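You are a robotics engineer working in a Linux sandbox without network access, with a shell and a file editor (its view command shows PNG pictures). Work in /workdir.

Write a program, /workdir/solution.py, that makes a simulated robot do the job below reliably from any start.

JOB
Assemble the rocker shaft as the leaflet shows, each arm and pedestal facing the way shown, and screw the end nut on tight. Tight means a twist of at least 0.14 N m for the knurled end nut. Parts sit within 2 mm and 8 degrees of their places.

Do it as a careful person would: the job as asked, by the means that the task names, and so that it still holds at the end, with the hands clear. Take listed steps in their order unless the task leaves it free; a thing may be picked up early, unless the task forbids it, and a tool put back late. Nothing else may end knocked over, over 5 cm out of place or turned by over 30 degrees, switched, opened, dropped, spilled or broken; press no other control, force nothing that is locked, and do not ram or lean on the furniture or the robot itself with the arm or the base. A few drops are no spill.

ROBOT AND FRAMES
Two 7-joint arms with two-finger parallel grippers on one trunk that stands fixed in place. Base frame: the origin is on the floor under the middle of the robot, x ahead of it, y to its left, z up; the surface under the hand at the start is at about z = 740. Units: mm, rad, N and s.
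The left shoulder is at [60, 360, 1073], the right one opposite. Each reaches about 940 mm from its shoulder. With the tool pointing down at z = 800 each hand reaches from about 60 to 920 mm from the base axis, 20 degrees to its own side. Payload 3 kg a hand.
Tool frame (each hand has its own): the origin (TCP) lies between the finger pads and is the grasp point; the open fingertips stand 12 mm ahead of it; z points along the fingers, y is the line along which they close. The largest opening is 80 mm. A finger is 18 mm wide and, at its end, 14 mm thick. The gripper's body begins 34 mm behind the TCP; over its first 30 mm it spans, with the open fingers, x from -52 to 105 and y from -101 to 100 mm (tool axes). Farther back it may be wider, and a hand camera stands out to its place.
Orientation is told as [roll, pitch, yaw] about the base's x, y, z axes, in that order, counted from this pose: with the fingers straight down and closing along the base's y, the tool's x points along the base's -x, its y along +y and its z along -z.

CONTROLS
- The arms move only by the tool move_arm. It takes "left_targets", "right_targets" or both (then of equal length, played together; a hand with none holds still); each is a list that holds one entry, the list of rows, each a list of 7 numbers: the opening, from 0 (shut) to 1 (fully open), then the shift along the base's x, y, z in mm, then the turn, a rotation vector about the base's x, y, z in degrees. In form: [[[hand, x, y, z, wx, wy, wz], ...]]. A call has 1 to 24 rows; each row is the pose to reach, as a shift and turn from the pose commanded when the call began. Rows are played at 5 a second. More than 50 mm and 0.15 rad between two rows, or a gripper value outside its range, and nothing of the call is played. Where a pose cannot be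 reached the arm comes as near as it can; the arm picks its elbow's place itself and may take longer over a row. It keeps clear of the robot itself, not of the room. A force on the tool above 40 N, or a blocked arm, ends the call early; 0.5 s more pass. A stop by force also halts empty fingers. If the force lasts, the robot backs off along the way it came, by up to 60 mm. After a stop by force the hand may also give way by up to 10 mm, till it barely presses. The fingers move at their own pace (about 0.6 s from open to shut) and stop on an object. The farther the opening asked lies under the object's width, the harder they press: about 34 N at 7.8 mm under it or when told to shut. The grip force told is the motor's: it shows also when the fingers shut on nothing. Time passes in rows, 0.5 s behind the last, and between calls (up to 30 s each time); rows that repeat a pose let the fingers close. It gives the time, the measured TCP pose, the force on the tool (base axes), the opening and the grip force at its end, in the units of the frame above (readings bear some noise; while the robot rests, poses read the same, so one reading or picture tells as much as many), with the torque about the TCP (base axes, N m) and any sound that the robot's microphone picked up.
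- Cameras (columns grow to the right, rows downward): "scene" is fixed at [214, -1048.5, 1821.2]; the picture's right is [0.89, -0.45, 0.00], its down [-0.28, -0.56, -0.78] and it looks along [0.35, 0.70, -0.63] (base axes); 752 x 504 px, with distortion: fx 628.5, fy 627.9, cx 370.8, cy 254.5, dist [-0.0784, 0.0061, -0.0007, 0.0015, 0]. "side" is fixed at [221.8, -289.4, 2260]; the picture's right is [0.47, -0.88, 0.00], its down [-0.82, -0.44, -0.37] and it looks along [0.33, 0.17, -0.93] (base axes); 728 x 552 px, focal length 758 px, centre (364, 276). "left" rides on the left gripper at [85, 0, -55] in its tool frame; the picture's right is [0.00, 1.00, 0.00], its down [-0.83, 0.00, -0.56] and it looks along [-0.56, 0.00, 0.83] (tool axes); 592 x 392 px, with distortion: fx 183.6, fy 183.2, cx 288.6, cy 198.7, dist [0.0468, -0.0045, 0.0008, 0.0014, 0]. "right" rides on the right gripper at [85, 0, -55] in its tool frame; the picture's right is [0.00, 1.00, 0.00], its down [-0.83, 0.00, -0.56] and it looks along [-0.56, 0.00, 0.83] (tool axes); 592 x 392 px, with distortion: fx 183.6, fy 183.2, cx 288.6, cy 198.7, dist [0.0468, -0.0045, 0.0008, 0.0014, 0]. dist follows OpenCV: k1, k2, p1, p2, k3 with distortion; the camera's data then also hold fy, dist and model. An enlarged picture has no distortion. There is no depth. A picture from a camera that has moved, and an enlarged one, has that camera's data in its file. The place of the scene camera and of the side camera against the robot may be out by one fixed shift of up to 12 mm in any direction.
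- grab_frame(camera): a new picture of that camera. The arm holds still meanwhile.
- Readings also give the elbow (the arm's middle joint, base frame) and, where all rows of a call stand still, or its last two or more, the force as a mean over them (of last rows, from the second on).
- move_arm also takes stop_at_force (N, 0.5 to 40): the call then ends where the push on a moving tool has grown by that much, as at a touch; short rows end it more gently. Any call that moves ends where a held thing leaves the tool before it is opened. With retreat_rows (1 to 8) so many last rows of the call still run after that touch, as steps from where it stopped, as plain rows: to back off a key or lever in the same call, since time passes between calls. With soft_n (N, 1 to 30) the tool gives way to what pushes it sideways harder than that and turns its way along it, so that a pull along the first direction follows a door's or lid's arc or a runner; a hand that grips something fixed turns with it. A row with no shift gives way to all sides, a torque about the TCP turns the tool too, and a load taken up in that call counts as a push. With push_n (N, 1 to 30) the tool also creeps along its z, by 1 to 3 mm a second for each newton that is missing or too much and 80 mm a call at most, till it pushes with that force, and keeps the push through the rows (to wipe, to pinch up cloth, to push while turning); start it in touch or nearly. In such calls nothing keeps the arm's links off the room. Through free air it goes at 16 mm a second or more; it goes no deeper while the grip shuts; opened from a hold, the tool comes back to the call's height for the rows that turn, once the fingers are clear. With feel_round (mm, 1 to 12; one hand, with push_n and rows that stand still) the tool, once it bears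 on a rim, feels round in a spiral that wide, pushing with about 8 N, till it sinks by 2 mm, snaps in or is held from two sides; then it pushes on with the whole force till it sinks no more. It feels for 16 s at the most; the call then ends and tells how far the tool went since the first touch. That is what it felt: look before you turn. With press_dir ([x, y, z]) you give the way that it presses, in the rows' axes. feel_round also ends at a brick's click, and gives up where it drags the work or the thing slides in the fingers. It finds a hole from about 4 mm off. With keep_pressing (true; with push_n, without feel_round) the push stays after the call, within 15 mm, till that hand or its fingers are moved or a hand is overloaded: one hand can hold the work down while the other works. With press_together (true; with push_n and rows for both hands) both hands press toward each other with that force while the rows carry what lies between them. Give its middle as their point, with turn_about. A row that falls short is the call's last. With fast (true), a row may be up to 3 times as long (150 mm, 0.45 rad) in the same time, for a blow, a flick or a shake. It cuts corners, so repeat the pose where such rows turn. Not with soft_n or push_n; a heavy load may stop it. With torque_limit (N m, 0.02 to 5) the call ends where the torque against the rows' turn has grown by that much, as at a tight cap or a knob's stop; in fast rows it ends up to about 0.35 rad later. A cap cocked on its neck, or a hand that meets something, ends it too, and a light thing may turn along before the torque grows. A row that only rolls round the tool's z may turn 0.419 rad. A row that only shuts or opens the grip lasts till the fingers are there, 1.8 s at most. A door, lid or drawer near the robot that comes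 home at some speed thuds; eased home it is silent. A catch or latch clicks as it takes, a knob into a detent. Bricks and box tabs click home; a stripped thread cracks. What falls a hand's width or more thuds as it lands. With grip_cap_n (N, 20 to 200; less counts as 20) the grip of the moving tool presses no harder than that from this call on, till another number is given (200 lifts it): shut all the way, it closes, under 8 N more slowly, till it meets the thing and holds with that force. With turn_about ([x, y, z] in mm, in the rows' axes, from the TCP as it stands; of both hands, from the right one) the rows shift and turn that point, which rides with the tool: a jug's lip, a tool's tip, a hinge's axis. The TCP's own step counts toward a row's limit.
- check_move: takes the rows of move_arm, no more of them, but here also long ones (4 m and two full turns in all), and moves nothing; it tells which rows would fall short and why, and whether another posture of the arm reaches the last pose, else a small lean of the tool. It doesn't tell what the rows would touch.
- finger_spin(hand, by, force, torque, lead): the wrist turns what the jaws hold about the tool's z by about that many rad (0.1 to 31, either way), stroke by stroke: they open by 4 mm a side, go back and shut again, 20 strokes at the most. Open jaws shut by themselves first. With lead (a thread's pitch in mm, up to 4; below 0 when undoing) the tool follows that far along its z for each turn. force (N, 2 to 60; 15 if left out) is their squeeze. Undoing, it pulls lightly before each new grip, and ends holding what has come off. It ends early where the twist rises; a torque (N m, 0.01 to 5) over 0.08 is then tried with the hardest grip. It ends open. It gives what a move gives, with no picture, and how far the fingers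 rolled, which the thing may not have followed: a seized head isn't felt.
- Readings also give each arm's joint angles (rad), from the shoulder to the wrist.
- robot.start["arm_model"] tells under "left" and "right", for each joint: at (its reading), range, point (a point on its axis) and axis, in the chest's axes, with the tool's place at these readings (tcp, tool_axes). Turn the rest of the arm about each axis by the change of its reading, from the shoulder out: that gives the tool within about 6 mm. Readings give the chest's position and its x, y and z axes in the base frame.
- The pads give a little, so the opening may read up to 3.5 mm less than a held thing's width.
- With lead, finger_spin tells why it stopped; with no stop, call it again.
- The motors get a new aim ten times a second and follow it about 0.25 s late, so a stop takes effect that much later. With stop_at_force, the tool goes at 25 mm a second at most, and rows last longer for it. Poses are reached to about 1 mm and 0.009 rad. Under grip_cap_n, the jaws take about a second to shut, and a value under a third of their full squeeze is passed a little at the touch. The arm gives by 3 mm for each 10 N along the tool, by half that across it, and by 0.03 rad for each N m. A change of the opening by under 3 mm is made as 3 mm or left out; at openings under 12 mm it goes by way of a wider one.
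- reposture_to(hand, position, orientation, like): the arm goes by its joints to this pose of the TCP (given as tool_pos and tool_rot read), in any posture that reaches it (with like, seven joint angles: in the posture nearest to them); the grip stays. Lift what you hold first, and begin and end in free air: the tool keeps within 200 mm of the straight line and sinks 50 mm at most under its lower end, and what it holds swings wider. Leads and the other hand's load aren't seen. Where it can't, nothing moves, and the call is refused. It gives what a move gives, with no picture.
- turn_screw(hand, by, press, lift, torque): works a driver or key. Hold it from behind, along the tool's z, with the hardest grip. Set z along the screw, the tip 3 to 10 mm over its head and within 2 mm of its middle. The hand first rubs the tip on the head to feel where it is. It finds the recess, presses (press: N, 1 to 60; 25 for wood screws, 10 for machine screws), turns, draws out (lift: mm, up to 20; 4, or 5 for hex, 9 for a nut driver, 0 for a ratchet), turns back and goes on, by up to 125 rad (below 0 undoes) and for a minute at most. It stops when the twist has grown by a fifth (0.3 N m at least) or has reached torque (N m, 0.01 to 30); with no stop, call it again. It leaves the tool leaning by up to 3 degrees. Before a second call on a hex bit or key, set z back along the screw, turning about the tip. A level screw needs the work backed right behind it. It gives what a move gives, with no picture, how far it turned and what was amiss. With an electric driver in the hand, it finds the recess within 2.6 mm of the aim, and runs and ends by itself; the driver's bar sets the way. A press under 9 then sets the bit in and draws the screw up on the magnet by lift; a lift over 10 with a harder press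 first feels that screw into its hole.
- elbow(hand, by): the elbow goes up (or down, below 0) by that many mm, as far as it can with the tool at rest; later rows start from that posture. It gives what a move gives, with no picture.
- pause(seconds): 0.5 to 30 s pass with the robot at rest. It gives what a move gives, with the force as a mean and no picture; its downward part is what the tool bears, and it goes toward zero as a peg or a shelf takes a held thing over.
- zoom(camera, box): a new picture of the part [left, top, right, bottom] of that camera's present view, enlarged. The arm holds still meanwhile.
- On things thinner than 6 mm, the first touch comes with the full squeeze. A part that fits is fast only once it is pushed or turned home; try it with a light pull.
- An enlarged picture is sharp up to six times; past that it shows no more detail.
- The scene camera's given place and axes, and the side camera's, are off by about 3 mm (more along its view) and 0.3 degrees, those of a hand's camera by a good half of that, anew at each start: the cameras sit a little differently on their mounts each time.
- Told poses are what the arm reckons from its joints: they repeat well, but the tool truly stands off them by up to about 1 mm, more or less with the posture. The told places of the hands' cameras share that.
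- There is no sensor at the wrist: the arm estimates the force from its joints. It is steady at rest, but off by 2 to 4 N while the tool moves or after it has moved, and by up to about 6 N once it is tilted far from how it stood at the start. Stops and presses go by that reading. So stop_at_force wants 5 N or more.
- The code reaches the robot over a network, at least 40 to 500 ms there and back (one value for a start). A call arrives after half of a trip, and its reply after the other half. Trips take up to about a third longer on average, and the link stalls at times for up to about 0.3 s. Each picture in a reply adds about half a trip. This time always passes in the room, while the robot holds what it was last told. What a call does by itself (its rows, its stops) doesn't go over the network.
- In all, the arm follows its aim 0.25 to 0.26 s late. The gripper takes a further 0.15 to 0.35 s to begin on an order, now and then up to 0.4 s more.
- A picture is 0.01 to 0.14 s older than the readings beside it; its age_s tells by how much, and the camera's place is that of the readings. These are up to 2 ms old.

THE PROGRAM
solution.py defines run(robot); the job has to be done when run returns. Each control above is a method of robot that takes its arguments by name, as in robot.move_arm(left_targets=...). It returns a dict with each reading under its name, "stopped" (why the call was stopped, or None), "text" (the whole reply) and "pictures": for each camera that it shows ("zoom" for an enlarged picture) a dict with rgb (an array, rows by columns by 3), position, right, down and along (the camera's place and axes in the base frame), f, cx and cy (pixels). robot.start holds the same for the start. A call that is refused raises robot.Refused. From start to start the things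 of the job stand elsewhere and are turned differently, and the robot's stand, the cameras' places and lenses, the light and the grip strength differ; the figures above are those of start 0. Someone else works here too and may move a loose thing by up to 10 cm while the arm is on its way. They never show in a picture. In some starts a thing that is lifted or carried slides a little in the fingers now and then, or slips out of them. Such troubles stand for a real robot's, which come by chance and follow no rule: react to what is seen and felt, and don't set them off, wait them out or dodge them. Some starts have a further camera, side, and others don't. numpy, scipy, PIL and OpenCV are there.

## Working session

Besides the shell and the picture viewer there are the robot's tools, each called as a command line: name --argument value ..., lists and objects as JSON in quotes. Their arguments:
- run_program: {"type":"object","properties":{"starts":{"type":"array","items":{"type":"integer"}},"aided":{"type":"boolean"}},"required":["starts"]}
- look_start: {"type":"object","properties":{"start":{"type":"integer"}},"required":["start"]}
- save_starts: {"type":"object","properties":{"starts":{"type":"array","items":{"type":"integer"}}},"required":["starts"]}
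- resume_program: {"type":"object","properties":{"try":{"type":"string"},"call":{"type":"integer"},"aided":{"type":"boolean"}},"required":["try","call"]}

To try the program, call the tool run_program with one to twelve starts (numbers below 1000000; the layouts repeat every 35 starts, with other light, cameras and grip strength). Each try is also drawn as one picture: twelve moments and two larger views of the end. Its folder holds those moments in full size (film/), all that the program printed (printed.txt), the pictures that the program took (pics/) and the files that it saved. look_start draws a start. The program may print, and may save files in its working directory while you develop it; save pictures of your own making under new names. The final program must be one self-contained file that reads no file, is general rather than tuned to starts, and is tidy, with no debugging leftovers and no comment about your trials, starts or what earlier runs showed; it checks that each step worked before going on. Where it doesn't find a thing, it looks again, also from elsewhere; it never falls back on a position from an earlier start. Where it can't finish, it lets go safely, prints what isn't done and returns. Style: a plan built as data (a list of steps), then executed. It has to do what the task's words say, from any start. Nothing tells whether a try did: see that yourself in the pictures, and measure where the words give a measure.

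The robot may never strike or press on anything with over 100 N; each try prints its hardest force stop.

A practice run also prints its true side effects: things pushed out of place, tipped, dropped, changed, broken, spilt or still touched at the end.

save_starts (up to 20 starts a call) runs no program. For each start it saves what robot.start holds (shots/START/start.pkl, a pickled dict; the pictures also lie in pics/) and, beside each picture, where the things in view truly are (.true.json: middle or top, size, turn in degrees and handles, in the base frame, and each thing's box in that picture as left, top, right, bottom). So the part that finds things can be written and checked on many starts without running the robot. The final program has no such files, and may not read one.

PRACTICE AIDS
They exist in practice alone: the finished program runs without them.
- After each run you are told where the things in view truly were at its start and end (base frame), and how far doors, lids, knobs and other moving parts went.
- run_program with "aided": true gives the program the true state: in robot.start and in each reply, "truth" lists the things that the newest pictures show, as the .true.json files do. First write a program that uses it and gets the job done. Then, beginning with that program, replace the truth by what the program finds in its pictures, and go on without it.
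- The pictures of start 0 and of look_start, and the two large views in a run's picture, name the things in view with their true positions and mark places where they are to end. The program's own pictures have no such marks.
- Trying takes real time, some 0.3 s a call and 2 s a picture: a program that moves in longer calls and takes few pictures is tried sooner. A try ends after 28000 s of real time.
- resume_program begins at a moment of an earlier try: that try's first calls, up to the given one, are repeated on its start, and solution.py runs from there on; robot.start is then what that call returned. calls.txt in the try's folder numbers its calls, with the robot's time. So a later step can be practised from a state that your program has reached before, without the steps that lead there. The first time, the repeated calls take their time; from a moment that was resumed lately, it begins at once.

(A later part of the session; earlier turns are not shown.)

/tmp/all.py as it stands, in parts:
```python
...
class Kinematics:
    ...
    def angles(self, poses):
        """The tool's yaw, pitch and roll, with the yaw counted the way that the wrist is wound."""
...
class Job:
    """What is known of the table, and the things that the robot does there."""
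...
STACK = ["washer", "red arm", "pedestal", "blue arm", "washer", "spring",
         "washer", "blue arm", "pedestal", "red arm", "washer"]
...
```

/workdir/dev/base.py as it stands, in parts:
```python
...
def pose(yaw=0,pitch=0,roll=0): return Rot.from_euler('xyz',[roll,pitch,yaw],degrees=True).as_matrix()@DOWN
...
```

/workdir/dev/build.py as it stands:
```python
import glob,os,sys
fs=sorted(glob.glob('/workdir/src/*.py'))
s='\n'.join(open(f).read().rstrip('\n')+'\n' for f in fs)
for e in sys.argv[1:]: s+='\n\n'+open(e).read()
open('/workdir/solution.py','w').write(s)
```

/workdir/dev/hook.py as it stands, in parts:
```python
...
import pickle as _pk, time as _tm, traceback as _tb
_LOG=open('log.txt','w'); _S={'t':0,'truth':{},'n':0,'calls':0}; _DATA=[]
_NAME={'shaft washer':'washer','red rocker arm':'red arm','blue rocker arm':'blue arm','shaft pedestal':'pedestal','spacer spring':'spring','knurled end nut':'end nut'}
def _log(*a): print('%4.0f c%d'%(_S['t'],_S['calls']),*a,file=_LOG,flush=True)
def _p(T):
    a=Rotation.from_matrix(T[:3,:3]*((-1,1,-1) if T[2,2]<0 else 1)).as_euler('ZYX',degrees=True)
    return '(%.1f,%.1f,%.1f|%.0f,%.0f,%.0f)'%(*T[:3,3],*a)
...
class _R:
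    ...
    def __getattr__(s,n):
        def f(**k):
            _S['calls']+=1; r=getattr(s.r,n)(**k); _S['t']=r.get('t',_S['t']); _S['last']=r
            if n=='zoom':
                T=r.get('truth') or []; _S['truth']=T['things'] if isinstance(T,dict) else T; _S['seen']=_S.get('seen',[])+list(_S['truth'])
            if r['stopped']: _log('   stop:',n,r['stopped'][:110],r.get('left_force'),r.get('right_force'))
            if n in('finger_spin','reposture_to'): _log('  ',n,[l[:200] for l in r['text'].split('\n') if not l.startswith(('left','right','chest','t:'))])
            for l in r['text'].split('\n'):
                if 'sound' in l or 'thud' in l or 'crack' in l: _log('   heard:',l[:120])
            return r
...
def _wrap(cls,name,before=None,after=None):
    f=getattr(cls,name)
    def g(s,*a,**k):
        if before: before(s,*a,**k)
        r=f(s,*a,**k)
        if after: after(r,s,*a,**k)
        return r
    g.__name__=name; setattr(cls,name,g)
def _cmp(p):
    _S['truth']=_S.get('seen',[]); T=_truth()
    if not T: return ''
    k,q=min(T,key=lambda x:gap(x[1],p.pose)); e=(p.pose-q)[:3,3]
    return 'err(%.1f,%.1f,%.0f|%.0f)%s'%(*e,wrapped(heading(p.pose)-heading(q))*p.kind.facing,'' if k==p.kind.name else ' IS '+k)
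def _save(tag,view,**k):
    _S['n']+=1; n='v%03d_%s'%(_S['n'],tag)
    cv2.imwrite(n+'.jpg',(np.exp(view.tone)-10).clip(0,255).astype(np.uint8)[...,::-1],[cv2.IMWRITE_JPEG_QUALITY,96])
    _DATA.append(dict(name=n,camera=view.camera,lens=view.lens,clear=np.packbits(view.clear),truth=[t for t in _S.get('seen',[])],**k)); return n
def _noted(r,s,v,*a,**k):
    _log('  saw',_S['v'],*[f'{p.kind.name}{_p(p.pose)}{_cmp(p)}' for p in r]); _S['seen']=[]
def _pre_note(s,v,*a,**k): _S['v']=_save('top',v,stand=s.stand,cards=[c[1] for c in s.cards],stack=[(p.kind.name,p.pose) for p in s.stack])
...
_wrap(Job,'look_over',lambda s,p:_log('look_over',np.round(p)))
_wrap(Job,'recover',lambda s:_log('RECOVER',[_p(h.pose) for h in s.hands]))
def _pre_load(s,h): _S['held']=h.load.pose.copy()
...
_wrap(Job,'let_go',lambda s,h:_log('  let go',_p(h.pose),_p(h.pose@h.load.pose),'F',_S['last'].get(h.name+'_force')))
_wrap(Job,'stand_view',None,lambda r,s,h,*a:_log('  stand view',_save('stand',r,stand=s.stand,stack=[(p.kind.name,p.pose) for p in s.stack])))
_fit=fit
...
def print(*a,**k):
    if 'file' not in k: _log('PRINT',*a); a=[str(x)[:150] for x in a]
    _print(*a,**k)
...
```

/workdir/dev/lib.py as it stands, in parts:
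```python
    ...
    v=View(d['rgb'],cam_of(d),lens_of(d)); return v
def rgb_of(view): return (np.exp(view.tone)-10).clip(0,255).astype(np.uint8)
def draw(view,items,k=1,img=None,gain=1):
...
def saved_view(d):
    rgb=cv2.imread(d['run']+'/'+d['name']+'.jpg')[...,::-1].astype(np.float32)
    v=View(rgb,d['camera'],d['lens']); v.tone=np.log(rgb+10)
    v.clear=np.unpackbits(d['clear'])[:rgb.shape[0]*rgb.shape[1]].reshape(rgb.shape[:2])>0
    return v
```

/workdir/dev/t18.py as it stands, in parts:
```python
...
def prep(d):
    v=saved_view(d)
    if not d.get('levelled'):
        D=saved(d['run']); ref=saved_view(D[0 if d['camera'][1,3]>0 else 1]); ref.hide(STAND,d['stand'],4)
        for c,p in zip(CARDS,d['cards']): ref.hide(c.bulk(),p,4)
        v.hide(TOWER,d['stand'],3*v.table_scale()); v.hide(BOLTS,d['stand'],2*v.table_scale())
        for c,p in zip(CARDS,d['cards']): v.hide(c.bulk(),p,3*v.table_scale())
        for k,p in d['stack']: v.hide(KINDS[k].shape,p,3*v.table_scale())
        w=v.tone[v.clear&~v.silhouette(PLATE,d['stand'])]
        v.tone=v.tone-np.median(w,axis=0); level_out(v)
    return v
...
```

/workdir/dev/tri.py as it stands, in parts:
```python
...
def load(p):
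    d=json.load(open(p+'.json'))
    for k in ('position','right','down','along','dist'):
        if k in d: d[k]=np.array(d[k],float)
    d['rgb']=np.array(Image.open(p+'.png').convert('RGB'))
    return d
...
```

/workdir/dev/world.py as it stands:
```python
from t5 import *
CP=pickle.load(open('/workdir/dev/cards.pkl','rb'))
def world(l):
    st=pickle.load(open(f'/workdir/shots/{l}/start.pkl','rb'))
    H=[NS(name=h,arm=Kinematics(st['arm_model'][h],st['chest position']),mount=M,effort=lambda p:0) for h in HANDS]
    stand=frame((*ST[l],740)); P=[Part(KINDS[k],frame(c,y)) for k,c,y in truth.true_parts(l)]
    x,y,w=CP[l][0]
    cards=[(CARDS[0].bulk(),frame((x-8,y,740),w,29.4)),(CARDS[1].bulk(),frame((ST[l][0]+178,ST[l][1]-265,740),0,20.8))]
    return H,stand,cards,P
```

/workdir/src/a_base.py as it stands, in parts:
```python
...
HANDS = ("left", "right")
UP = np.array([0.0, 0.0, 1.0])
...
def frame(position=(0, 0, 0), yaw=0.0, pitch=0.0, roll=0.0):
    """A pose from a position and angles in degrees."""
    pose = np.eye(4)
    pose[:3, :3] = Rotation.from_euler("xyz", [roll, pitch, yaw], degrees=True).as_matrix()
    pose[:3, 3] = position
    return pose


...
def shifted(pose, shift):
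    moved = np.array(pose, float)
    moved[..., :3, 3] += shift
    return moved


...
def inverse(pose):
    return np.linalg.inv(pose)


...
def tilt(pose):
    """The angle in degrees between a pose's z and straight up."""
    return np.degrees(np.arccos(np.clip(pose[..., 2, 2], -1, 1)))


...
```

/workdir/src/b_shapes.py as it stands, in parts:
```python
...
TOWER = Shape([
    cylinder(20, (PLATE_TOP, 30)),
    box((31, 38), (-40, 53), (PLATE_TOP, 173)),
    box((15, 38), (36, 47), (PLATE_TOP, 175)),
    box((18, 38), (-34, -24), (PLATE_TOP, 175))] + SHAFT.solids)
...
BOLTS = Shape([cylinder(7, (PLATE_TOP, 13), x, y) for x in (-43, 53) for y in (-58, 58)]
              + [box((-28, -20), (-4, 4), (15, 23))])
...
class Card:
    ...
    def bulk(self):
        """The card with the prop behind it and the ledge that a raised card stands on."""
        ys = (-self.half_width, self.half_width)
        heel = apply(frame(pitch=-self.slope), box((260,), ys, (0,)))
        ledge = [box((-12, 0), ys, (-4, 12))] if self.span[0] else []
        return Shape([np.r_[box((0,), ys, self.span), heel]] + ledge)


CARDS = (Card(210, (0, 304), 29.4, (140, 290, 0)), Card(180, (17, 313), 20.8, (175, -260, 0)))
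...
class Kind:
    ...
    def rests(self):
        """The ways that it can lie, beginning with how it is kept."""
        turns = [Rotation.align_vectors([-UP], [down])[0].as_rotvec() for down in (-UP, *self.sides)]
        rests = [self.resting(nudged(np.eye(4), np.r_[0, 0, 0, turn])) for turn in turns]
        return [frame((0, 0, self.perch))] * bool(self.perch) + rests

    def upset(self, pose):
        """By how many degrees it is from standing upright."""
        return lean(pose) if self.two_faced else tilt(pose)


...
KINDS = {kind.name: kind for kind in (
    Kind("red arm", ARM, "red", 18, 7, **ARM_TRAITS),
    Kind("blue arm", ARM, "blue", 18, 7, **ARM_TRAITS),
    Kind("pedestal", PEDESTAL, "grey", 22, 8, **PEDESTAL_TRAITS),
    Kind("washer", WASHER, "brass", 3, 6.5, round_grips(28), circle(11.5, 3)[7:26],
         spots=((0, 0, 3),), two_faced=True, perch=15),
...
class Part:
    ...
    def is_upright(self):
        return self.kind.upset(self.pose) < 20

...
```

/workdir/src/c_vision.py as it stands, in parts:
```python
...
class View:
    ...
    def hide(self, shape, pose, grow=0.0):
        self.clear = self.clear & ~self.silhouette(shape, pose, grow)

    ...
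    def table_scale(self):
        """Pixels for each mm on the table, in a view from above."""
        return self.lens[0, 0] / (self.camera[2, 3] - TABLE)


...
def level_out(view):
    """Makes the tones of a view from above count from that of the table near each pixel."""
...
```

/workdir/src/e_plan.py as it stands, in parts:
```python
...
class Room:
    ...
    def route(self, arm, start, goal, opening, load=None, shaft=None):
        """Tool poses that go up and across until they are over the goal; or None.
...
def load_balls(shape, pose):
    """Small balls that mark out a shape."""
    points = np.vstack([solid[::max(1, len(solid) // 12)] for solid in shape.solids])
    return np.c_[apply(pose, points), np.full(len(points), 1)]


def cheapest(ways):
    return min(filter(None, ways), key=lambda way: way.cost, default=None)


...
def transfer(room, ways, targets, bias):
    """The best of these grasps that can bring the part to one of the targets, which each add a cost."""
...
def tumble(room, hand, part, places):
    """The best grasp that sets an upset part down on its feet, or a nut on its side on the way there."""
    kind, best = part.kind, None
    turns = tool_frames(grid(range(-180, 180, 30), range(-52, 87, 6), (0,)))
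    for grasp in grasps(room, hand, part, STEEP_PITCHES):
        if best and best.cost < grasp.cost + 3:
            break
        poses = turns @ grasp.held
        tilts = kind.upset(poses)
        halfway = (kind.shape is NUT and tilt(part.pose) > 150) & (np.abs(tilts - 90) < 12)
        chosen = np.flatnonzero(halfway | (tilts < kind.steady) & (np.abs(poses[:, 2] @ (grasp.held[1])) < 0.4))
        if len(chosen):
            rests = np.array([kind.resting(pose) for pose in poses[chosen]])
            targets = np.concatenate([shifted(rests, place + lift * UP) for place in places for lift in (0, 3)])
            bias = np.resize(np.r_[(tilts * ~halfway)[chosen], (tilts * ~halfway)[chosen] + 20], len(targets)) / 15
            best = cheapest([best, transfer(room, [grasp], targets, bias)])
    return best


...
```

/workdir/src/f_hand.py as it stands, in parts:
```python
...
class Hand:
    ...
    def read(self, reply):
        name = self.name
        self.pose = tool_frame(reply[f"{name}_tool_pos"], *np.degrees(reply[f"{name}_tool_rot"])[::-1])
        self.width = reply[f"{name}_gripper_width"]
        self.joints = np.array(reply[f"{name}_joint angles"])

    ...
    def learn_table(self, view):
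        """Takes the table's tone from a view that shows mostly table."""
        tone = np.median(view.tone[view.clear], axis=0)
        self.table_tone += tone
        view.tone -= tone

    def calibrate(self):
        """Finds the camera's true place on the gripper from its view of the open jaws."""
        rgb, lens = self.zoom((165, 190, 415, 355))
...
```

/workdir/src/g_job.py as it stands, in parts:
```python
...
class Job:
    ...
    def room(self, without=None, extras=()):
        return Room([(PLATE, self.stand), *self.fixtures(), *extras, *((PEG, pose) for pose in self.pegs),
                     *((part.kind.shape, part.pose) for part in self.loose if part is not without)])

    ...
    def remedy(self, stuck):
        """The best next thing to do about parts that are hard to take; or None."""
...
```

```bash
cd /workdir; python3 - <<'E'
def sub(p,*pairs):
    s=open(p).read()
    for a,b in pairs:
        assert s.count(a)==1,(p,a,s.count(a))
        s=s.replace(a,b)
    open(p,'w').write(s)
sub('src/f_hand.py',('''        view.tone -= tone

''','''        view.tone -= tone
        level_out(view)

'''))
sub('dev/hook.py',
("_S['calls']+=1; r=","_S['calls']+=1\n            if _S['calls']>_CAP: raise RuntimeError('call cap')\n            r="),
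("_LOG=open","_CAP=1400; _LOG=open"),
("r['stopped'][:110],r.get('left_force'),r.get('right_force'))","r['stopped'][:90],*[(h[0],np.round(r[h+'_tool_pos'],1).tolist(),r.get(h+'_force')) for h in HANDS if h+'_targets' in k or k.get('hand')==h])"),
("(np.exp(view.tone)-10).clip","(np.exp(view.tone+(4.45 if view.tone.mean()<2 else 0))-10).clip"),
("_DATA.append(dict(name=n,","_DATA.append(dict(name=n,offset=4.45,"),
("_wrap(Job,'recover',lambda s:","_wrap(Job,'recover',lambda s,t:"),
("_wrap(Job,'stand_view',None,lambda r,s,h,*a:_log('  stand view',_save('stand',r,stand=s.stand,stack=[(p.kind.name,p.pose) for p in s.stack])))",
 "_wrap(Job,'stand_view',None,lambda r,s,h,*a:_S.update(sv=_save('stand',r,stand=s.stand,stack=[(p.kind.name,p.pose) for p in s.stack])))\n_wrap(Job,'height_on_shaft',None,lambda r,s,k:_log('  seat',_S['sv'],k.name,r,np.round(s.shares[:24:3],1)))"),
("def _p(T):\n    a=Rotation.from_matrix(T[:3,:3]*((-1,1,-1) if T[2,2]<0 else 1))","def _p(T):\n    a=Rotation.from_matrix(T[:3,:3]*((-1,1,-1) if T[2,2]<-0.05 else 1))"),
("f'{p.kind.name}{_p(p.pose)}{_cmp(p)}'","f'{p.kind.name}{_p(p.pose)}{\"\" if p.is_upright() else \"UPSET%d\"%tilt(p.pose)}{_cmp(p)}'"))
sub('dev/lib.py',("v.tone=np.log(rgb+10)\n    v.clear","v.tone=np.log(rgb+10)-d.get('offset',0)\n    v.clear"),
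("def rgb_of(view): return (np.exp(view.tone)-10)","def rgb_of(view): return (np.exp(view.tone+(4.45 if view.tone.mean()<2 else 0))-10)"))
sub('dev/t18.py',("    if not d.get('levelled'):","""    if d.get('offset'):
        for sh,p in [(TOWER,d['stand']),(BOLTS,d['stand'])]+[(c.bulk(),p) for c,p in zip(CARDS,d['cards'])]+[(KINDS[k].shape,p) for k,p in d['stack']]: v.hide(sh,p,3*v.table_scale())
        level_out(v)
    else:"""))
E
cat > dev/fake.py <<'E'
from world import *
class FakeRobot:
    class Refused(Exception): pass
    def __init__(s,l): s.start=pickle.load(open(f'/workdir/shots/{l}/start.pkl','rb'))
def fake(l):
    H,stand,cards,P=world(l); job=Job(FakeRobot(l),STACK+['end nut']); job.stand=stand; job.cards=cards; job.loose=P
    job.pegs=[p.pose for p in P if p.kind.perch]
    for h in job.hands: h.pose=h.rest
    return job
def ang(h,T): return h.arm.angles(T[None])[0].round().astype(int).tolist()
E
cat > dev/t22.py <<'E'
from fake import *
job=fake(int(sys.argv[1])); job.loose=[p for p in job.loose if p.kind.perch]; print(job.stand[:2,3],[p.pose[:2,3].round() for p in job.loose])
for k in ('spring','end nut','pedestal','red arm'):
    kind=KINDS[k]
    for rest in kind.rests()[1:]:
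        for yaw in (0,60,120,180,270):
            p=Part(kind,frame((520,-100,740),yaw)@rest); job.loose.append(p); t=time.time()
            w=job.remedy([p]); job.loose.remove(p)
            if isinstance(w,Grasp):
                drop=w.target@inverse(w.held); r=job.room().route(w.hand.arm,shifted(w.pose,30*UP),shifted(drop,25*UP),w.width,load_balls(kind.shape,w.held))
                print(k,round(tilt(rest)),yaw,w.hand.name[0],ang(w.hand,w.pose),'z%.0f'%w.pose[2,3],'->',ang(w.hand,drop),drop[:3,3].round(),'upset %.0f c%.0f'%(kind.upset(w.target),w.cost),'route',r is not None and len(r),'%.1fs'%(time.time()-t))
            else: print(k,round(tilt(rest)),yaw,w and ('slide',ang(w.hand,w.pose),w.shift.round(),round(w.cost)),'%.1fs'%(time.time()-t))
E
cd dev; OMP_NUM_THREADS=1 python3 t22.py 2
```

```text
[720. -30.] [array([ 774., -249.]), array([ 764., -186.]), array([ 715., -259.]), array([ 705., -196.])]
spring 90 0 l [-180, -18, 0] z759 -> [30, 68, 0] [526.   4. 755.] upset 4 c8 route 59 0.1s
spring 90 60 l [-120, -18, 0] z759 -> [30, 68, 0] [526.   4. 755.] upset 4 c7 route 49 0.1s
spring 90 120 r [120, -18, 0] z759 -> [90, 74, 0] [520. -32. 754.] upset 2 c8 route 22 0.0s
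spring 90 180 l [-180, -18, 0] z759 -> [30, 68, 0] [526.   4. 755.] upset 4 c8 route 59 0.1s
spring 90 270 l [-90, -18, 0] z759 -> [30, 68, 0] [526.   4. 755.] upset 4 c9 route 38 0.0s
end nut 180 0 l [-132, -18, 0] z758 -> [30, 62, 0] [527.   4. 758.] upset 100 c7 route 44 0.2s
end nut 180 60 l [-132, -18, 0] z758 -> [30, 62, 0] [527.   4. 758.] upset 100 c7 route 44 0.2s
end nut 180 120 l [-132, -18, 0] z758 -> [30, 62, 0] [527.   4. 758.] upset 100 c7 route 44 0.2s
end nut 180 180 l [-132, -18, 0] z758 -> [30, 68, 0] [527.   4. 757.] upset 94 c7 route 51 0.2s
end nut 180 270 l [-126, -18, 0] z758 -> [30, 62, 0] [527.   4. 758.] upset 100 c7 route 43 0.2s
end nut 90 0 l [-180, 0, 0] z762 -> [60, 74, 0] [524. -33. 755.] upset 16 c7 route 58 0.0s
end nut 90 60 l [-120, 0, 0] z762 -> [60, 74, 0] [524. -33. 755.] upset 16 c6 route 52 0.0s
end nut 90 120 l [-60, 0, 0] z762 -> [60, 74, 0] [524. -33. 755.] upset 16 c6 route 36 0.0s
end nut 90 180 l [0, 0, 0] z762 -> [60, 74, 0] [524. -33. 755.] upset 16 c6 route 24 0.0s
end nut 90 270 r [90, 0, 0] z762 -> [90, 74, 0] [520. -31. 755.] upset 16 c8 route 14 0.0s
end nut 124 0 l [-180, -18, 0] z763 -> [60, 74, 0] [524. -33. 757.] upset 32 c10 route 65 0.0s
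end nut 124 60 l [-120, -18, 0] z763 -> [60, 74, 0] [524. -33. 757.] upset 32 c10 route 49 0.0s
end nut 124 120 r [120, 59, 0] z759 -> [120, -34, 0] [523.  -4. 762.] upset 31 c15 route 17 0.0s
end nut 124 180 l [0, -18, 0] z763 -> [60, 74, 0] [524. -33. 757.] upset 32 c11 route 27 0.0s
end nut 124 270 r [90, -26, 0] z762 -> [90, 74, 0] [520. -31. 756.] upset 24 c11 route 18 0.0s
pedestal 90 0 l [0, 0, 0] z778 -> [60, 74, 0] [524. -33. 761.] upset 16 c6 route 24 0.0s
pedestal 90 60 l [-120, 0, 0] z778 -> [60, 74, 0] [524. -33. 761.] upset 16 c6 route 51 0.1s
pedestal 90 120 l [-60, 0, 0] z778 -> [60, 74, 0] [524. -33. 761.] upset 16 c6 route 36 0.1s
pedestal 90 180 l [0, 0, 0] z778 -> [60, 74, 0] [524. -33. 761.] upset 16 c6 route 24 0.0s
pedestal 90 270 l [-90, 0, 0] z778 -> [60, 74, 0] [524. -33. 761.] upset 16 c6 route 41 0.1s
pedestal 90 0 r [-73, 59, 0] z760 -> [0, 2, 0] [518.   8. 766.] upset 33 c17 route 23 0.0s
pedestal 90 60 r [-13, 59, 0] z760 -> [30, 2, 0] [515.   6. 766.] upset 33 c17 route 20 0.0s
pedestal 90 120 r [47, 59, 0] z760 -> [0, 2, 0] [518.   8. 766.] upset 33 c17 route 19 0.0s
pedestal 90 180 r [107, 59, 0] z760 -> [0, 2, 0] [518.   8. 766.] upset 33 c17 route 29 0.0s
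pedestal 90 270 l [-163, 59, 0] z760 -> [-30, 2, 0] [522. -33. 766.] upset 33 c17 route 33 0.0s
red arm 180 0 r [90, -26, 0] z758 -> [120, 86, 0] [515. -32. 785.] upset 68 c15 route 25 0.1s
red arm 180 60 l [-210, -26, 0] z758 -> [60, 86, 0] [525. -32. 785.] upset 68 c13 route 68 0.1s
red arm 180 120 l [-150, -26, 0] z758 -> [60, 86, 0] [525. -32. 785.] upset 68 c13 route 63 0.1s
red arm 180 180 l [-90, -26, 0] z758 -> [60, 86, 0] [525. -32. 785.] upset 68 c15 route 53 0.1s
red arm 180 270 l [0, -26, 0] z758 -> [60, 86, 0] [525. -32. 785.] upset 68 c15 route 30 0.1s
red arm 90 0 ('slide', [-216, -3, -3], array([27., -7., -0.]), 3) 0.2s
red arm 90 60 ('slide', [-216, -3, -3], array([19., 20., -0.]), 3) 0.1s
red arm 90 120 ('slide', [-216, -3, -3], array([-8., 27., -0.]), 3) 0.1s
red arm 90 180 ('slide', [-216, -3, -3], array([-27.,   7.,  -0.]), 3) 0.1s
red arm 90 270 ('slide', [-216, -3, -3], array([ -7., -27.,  -0.]), 3) 0.1s
red arm 90 0 ('slide', [-180, -3, -3], array([-28.,  -3.,  -0.]), 3) 0.1s
red arm 90 60 ('slide', [-180, -3, -3], array([-11., -26.,  -0.]), 3) 0.1s
red arm 90 120 ('slide', [-180, -3, -3], array([ 17., -22.,  -0.]), 3) 0.1s
red arm 90 180 ('slide', [-180, -3, -3], array([28.,  3., -0.]), 3) 0.1s
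red arm 90 270 ('slide', [-180, -3, -3], array([-3., 28., -0.]), 3) 0.1s
```

```bash
cd /workdir; python3 - <<'E'
def sub(p,*pairs):
    s=open(p).read()
    for a,b in pairs:
        assert s.count(a)==1,(p,a,s.count(a))
        s=s.replace(a,b)
    open(p,'w').write(s)
sub('src/e_plan.py',
('''halfway | (tilts < kind.steady) & (np.abs(poses[:, 2] @ (grasp.held[1])) < 0.4))''','''halfway | (tilts < kind.steady))'''),
('''            bias = np.resize(np.r_[(tilts * ~halfway)[chosen], (tilts * ~halfway)[chosen] + 20], len(targets)) / 15
            best = cheapest([best, transfer(room, [grasp], targets, bias)])
''','''            bias = (np.where(halfway, np.abs(tilts - 90), tilts) / 8 + 4 * np.abs(turns[:, 0, 2]))[chosen]
            best = cheapest([best, transfer(room, [grasp], targets, np.resize(np.r_[bias, bias + 1.5], len(targets)))])
'''))
E
cd dev; OMP_NUM_THREADS=1 python3 t22.py 2 | awk 'NR%2==0' | head -20; cd ..; python3 dev/build.py dev/hook.py
```

```text
spring 90 0 l [-180, -18, 0] z759 -> [90, 74, 0] [520. -32. 754.] upset 2 c8 route 64 0.1s
spring 90 120 r [120, -18, 0] z759 -> [90, 74, 0] [520. -32. 754.] upset 2 c8 route 22 0.1s
spring 90 270 l [-90, -18, 0] z759 -> [90, 74, 0] [520.   8. 754.] upset 2 c9 route 47 0.0s
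end nut 180 60 l [-132, -18, 0] z758 -> [90, 74, 0] [520. -31. 756.] upset 88 c8 route 56 0.2s
end nut 180 180 l [-132, -18, 0] z758 -> [90, 74, 0] [520. -31. 756.] upset 88 c8 route 56 0.2s
end nut 90 0 l [-180, 0, 0] z762 -> [90, 74, 0] [520. -31. 755.] upset 16 c8 route 67 0.0s
end nut 90 120 l [-60, 0, 0] z762 -> [90, 74, 0] [520. -31. 755.] upset 16 c7 route 39 0.0s
end nut 90 270 r [90, 0, 0] z762 -> [90, 74, 0] [520. -31. 755.] upset 16 c9 route 14 0.0s
end nut 124 60 l [-120, -26, 0] z762 -> [90, 74, 0] [520. -31. 756.] upset 24 c11 route 53 0.1s
end nut 124 180 l [0, -18, 0] z763 -> [90, 74, 0] [520. -31. 757.] upset 32 c13 route 32 0.1s
pedestal 90 0 l [0, 0, 0] z778 -> [90, 74, 0] [520.   8. 761.] upset 16 c7 route 29 0.0s
pedestal 90 120 l [-60, 0, 0] z778 -> [90, 74, 0] [520.   8. 761.] upset 16 c7 route 39 0.0s
pedestal 90 270 l [-90, 0, 0] z778 -> [90, 74, 0] [520.   8. 761.] upset 16 c7 route 44 0.0s
pedestal 90 60 l [-13, 0, 0] z764 -> [90, 74, 0] [512. -30. 757.] upset 16 c8 route 31 0.0s
pedestal 90 180 l [-73, 0, 0] z764 -> [90, 74, 0] [528. -30. 757.] upset 16 c9 route 41 0.0s
red arm 180 0 r [90, -26, 0] z758 -> [90, 86, 0] [520. -31. 785.] upset 68 c19 route 20 0.1s
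red arm 180 120 l [-150, -26, 0] z758 -> [90, 86, 0] [520. -31. 785.] upset 68 c17 route 62 0.1s
red arm 180 270 l [0, -26, 0] z758 -> [90, 86, 0] [520. -31. 785.] upset 68 c19 route 35 0.2s
red arm 90 60 ('slide', [-216, -3, -3], array([19., 20., -0.]), 3) 0.2s
red arm 90 180 ('slide', [-216, -3, -3], array([-27.,   7.,  -0.]), 3) 0.2s
```

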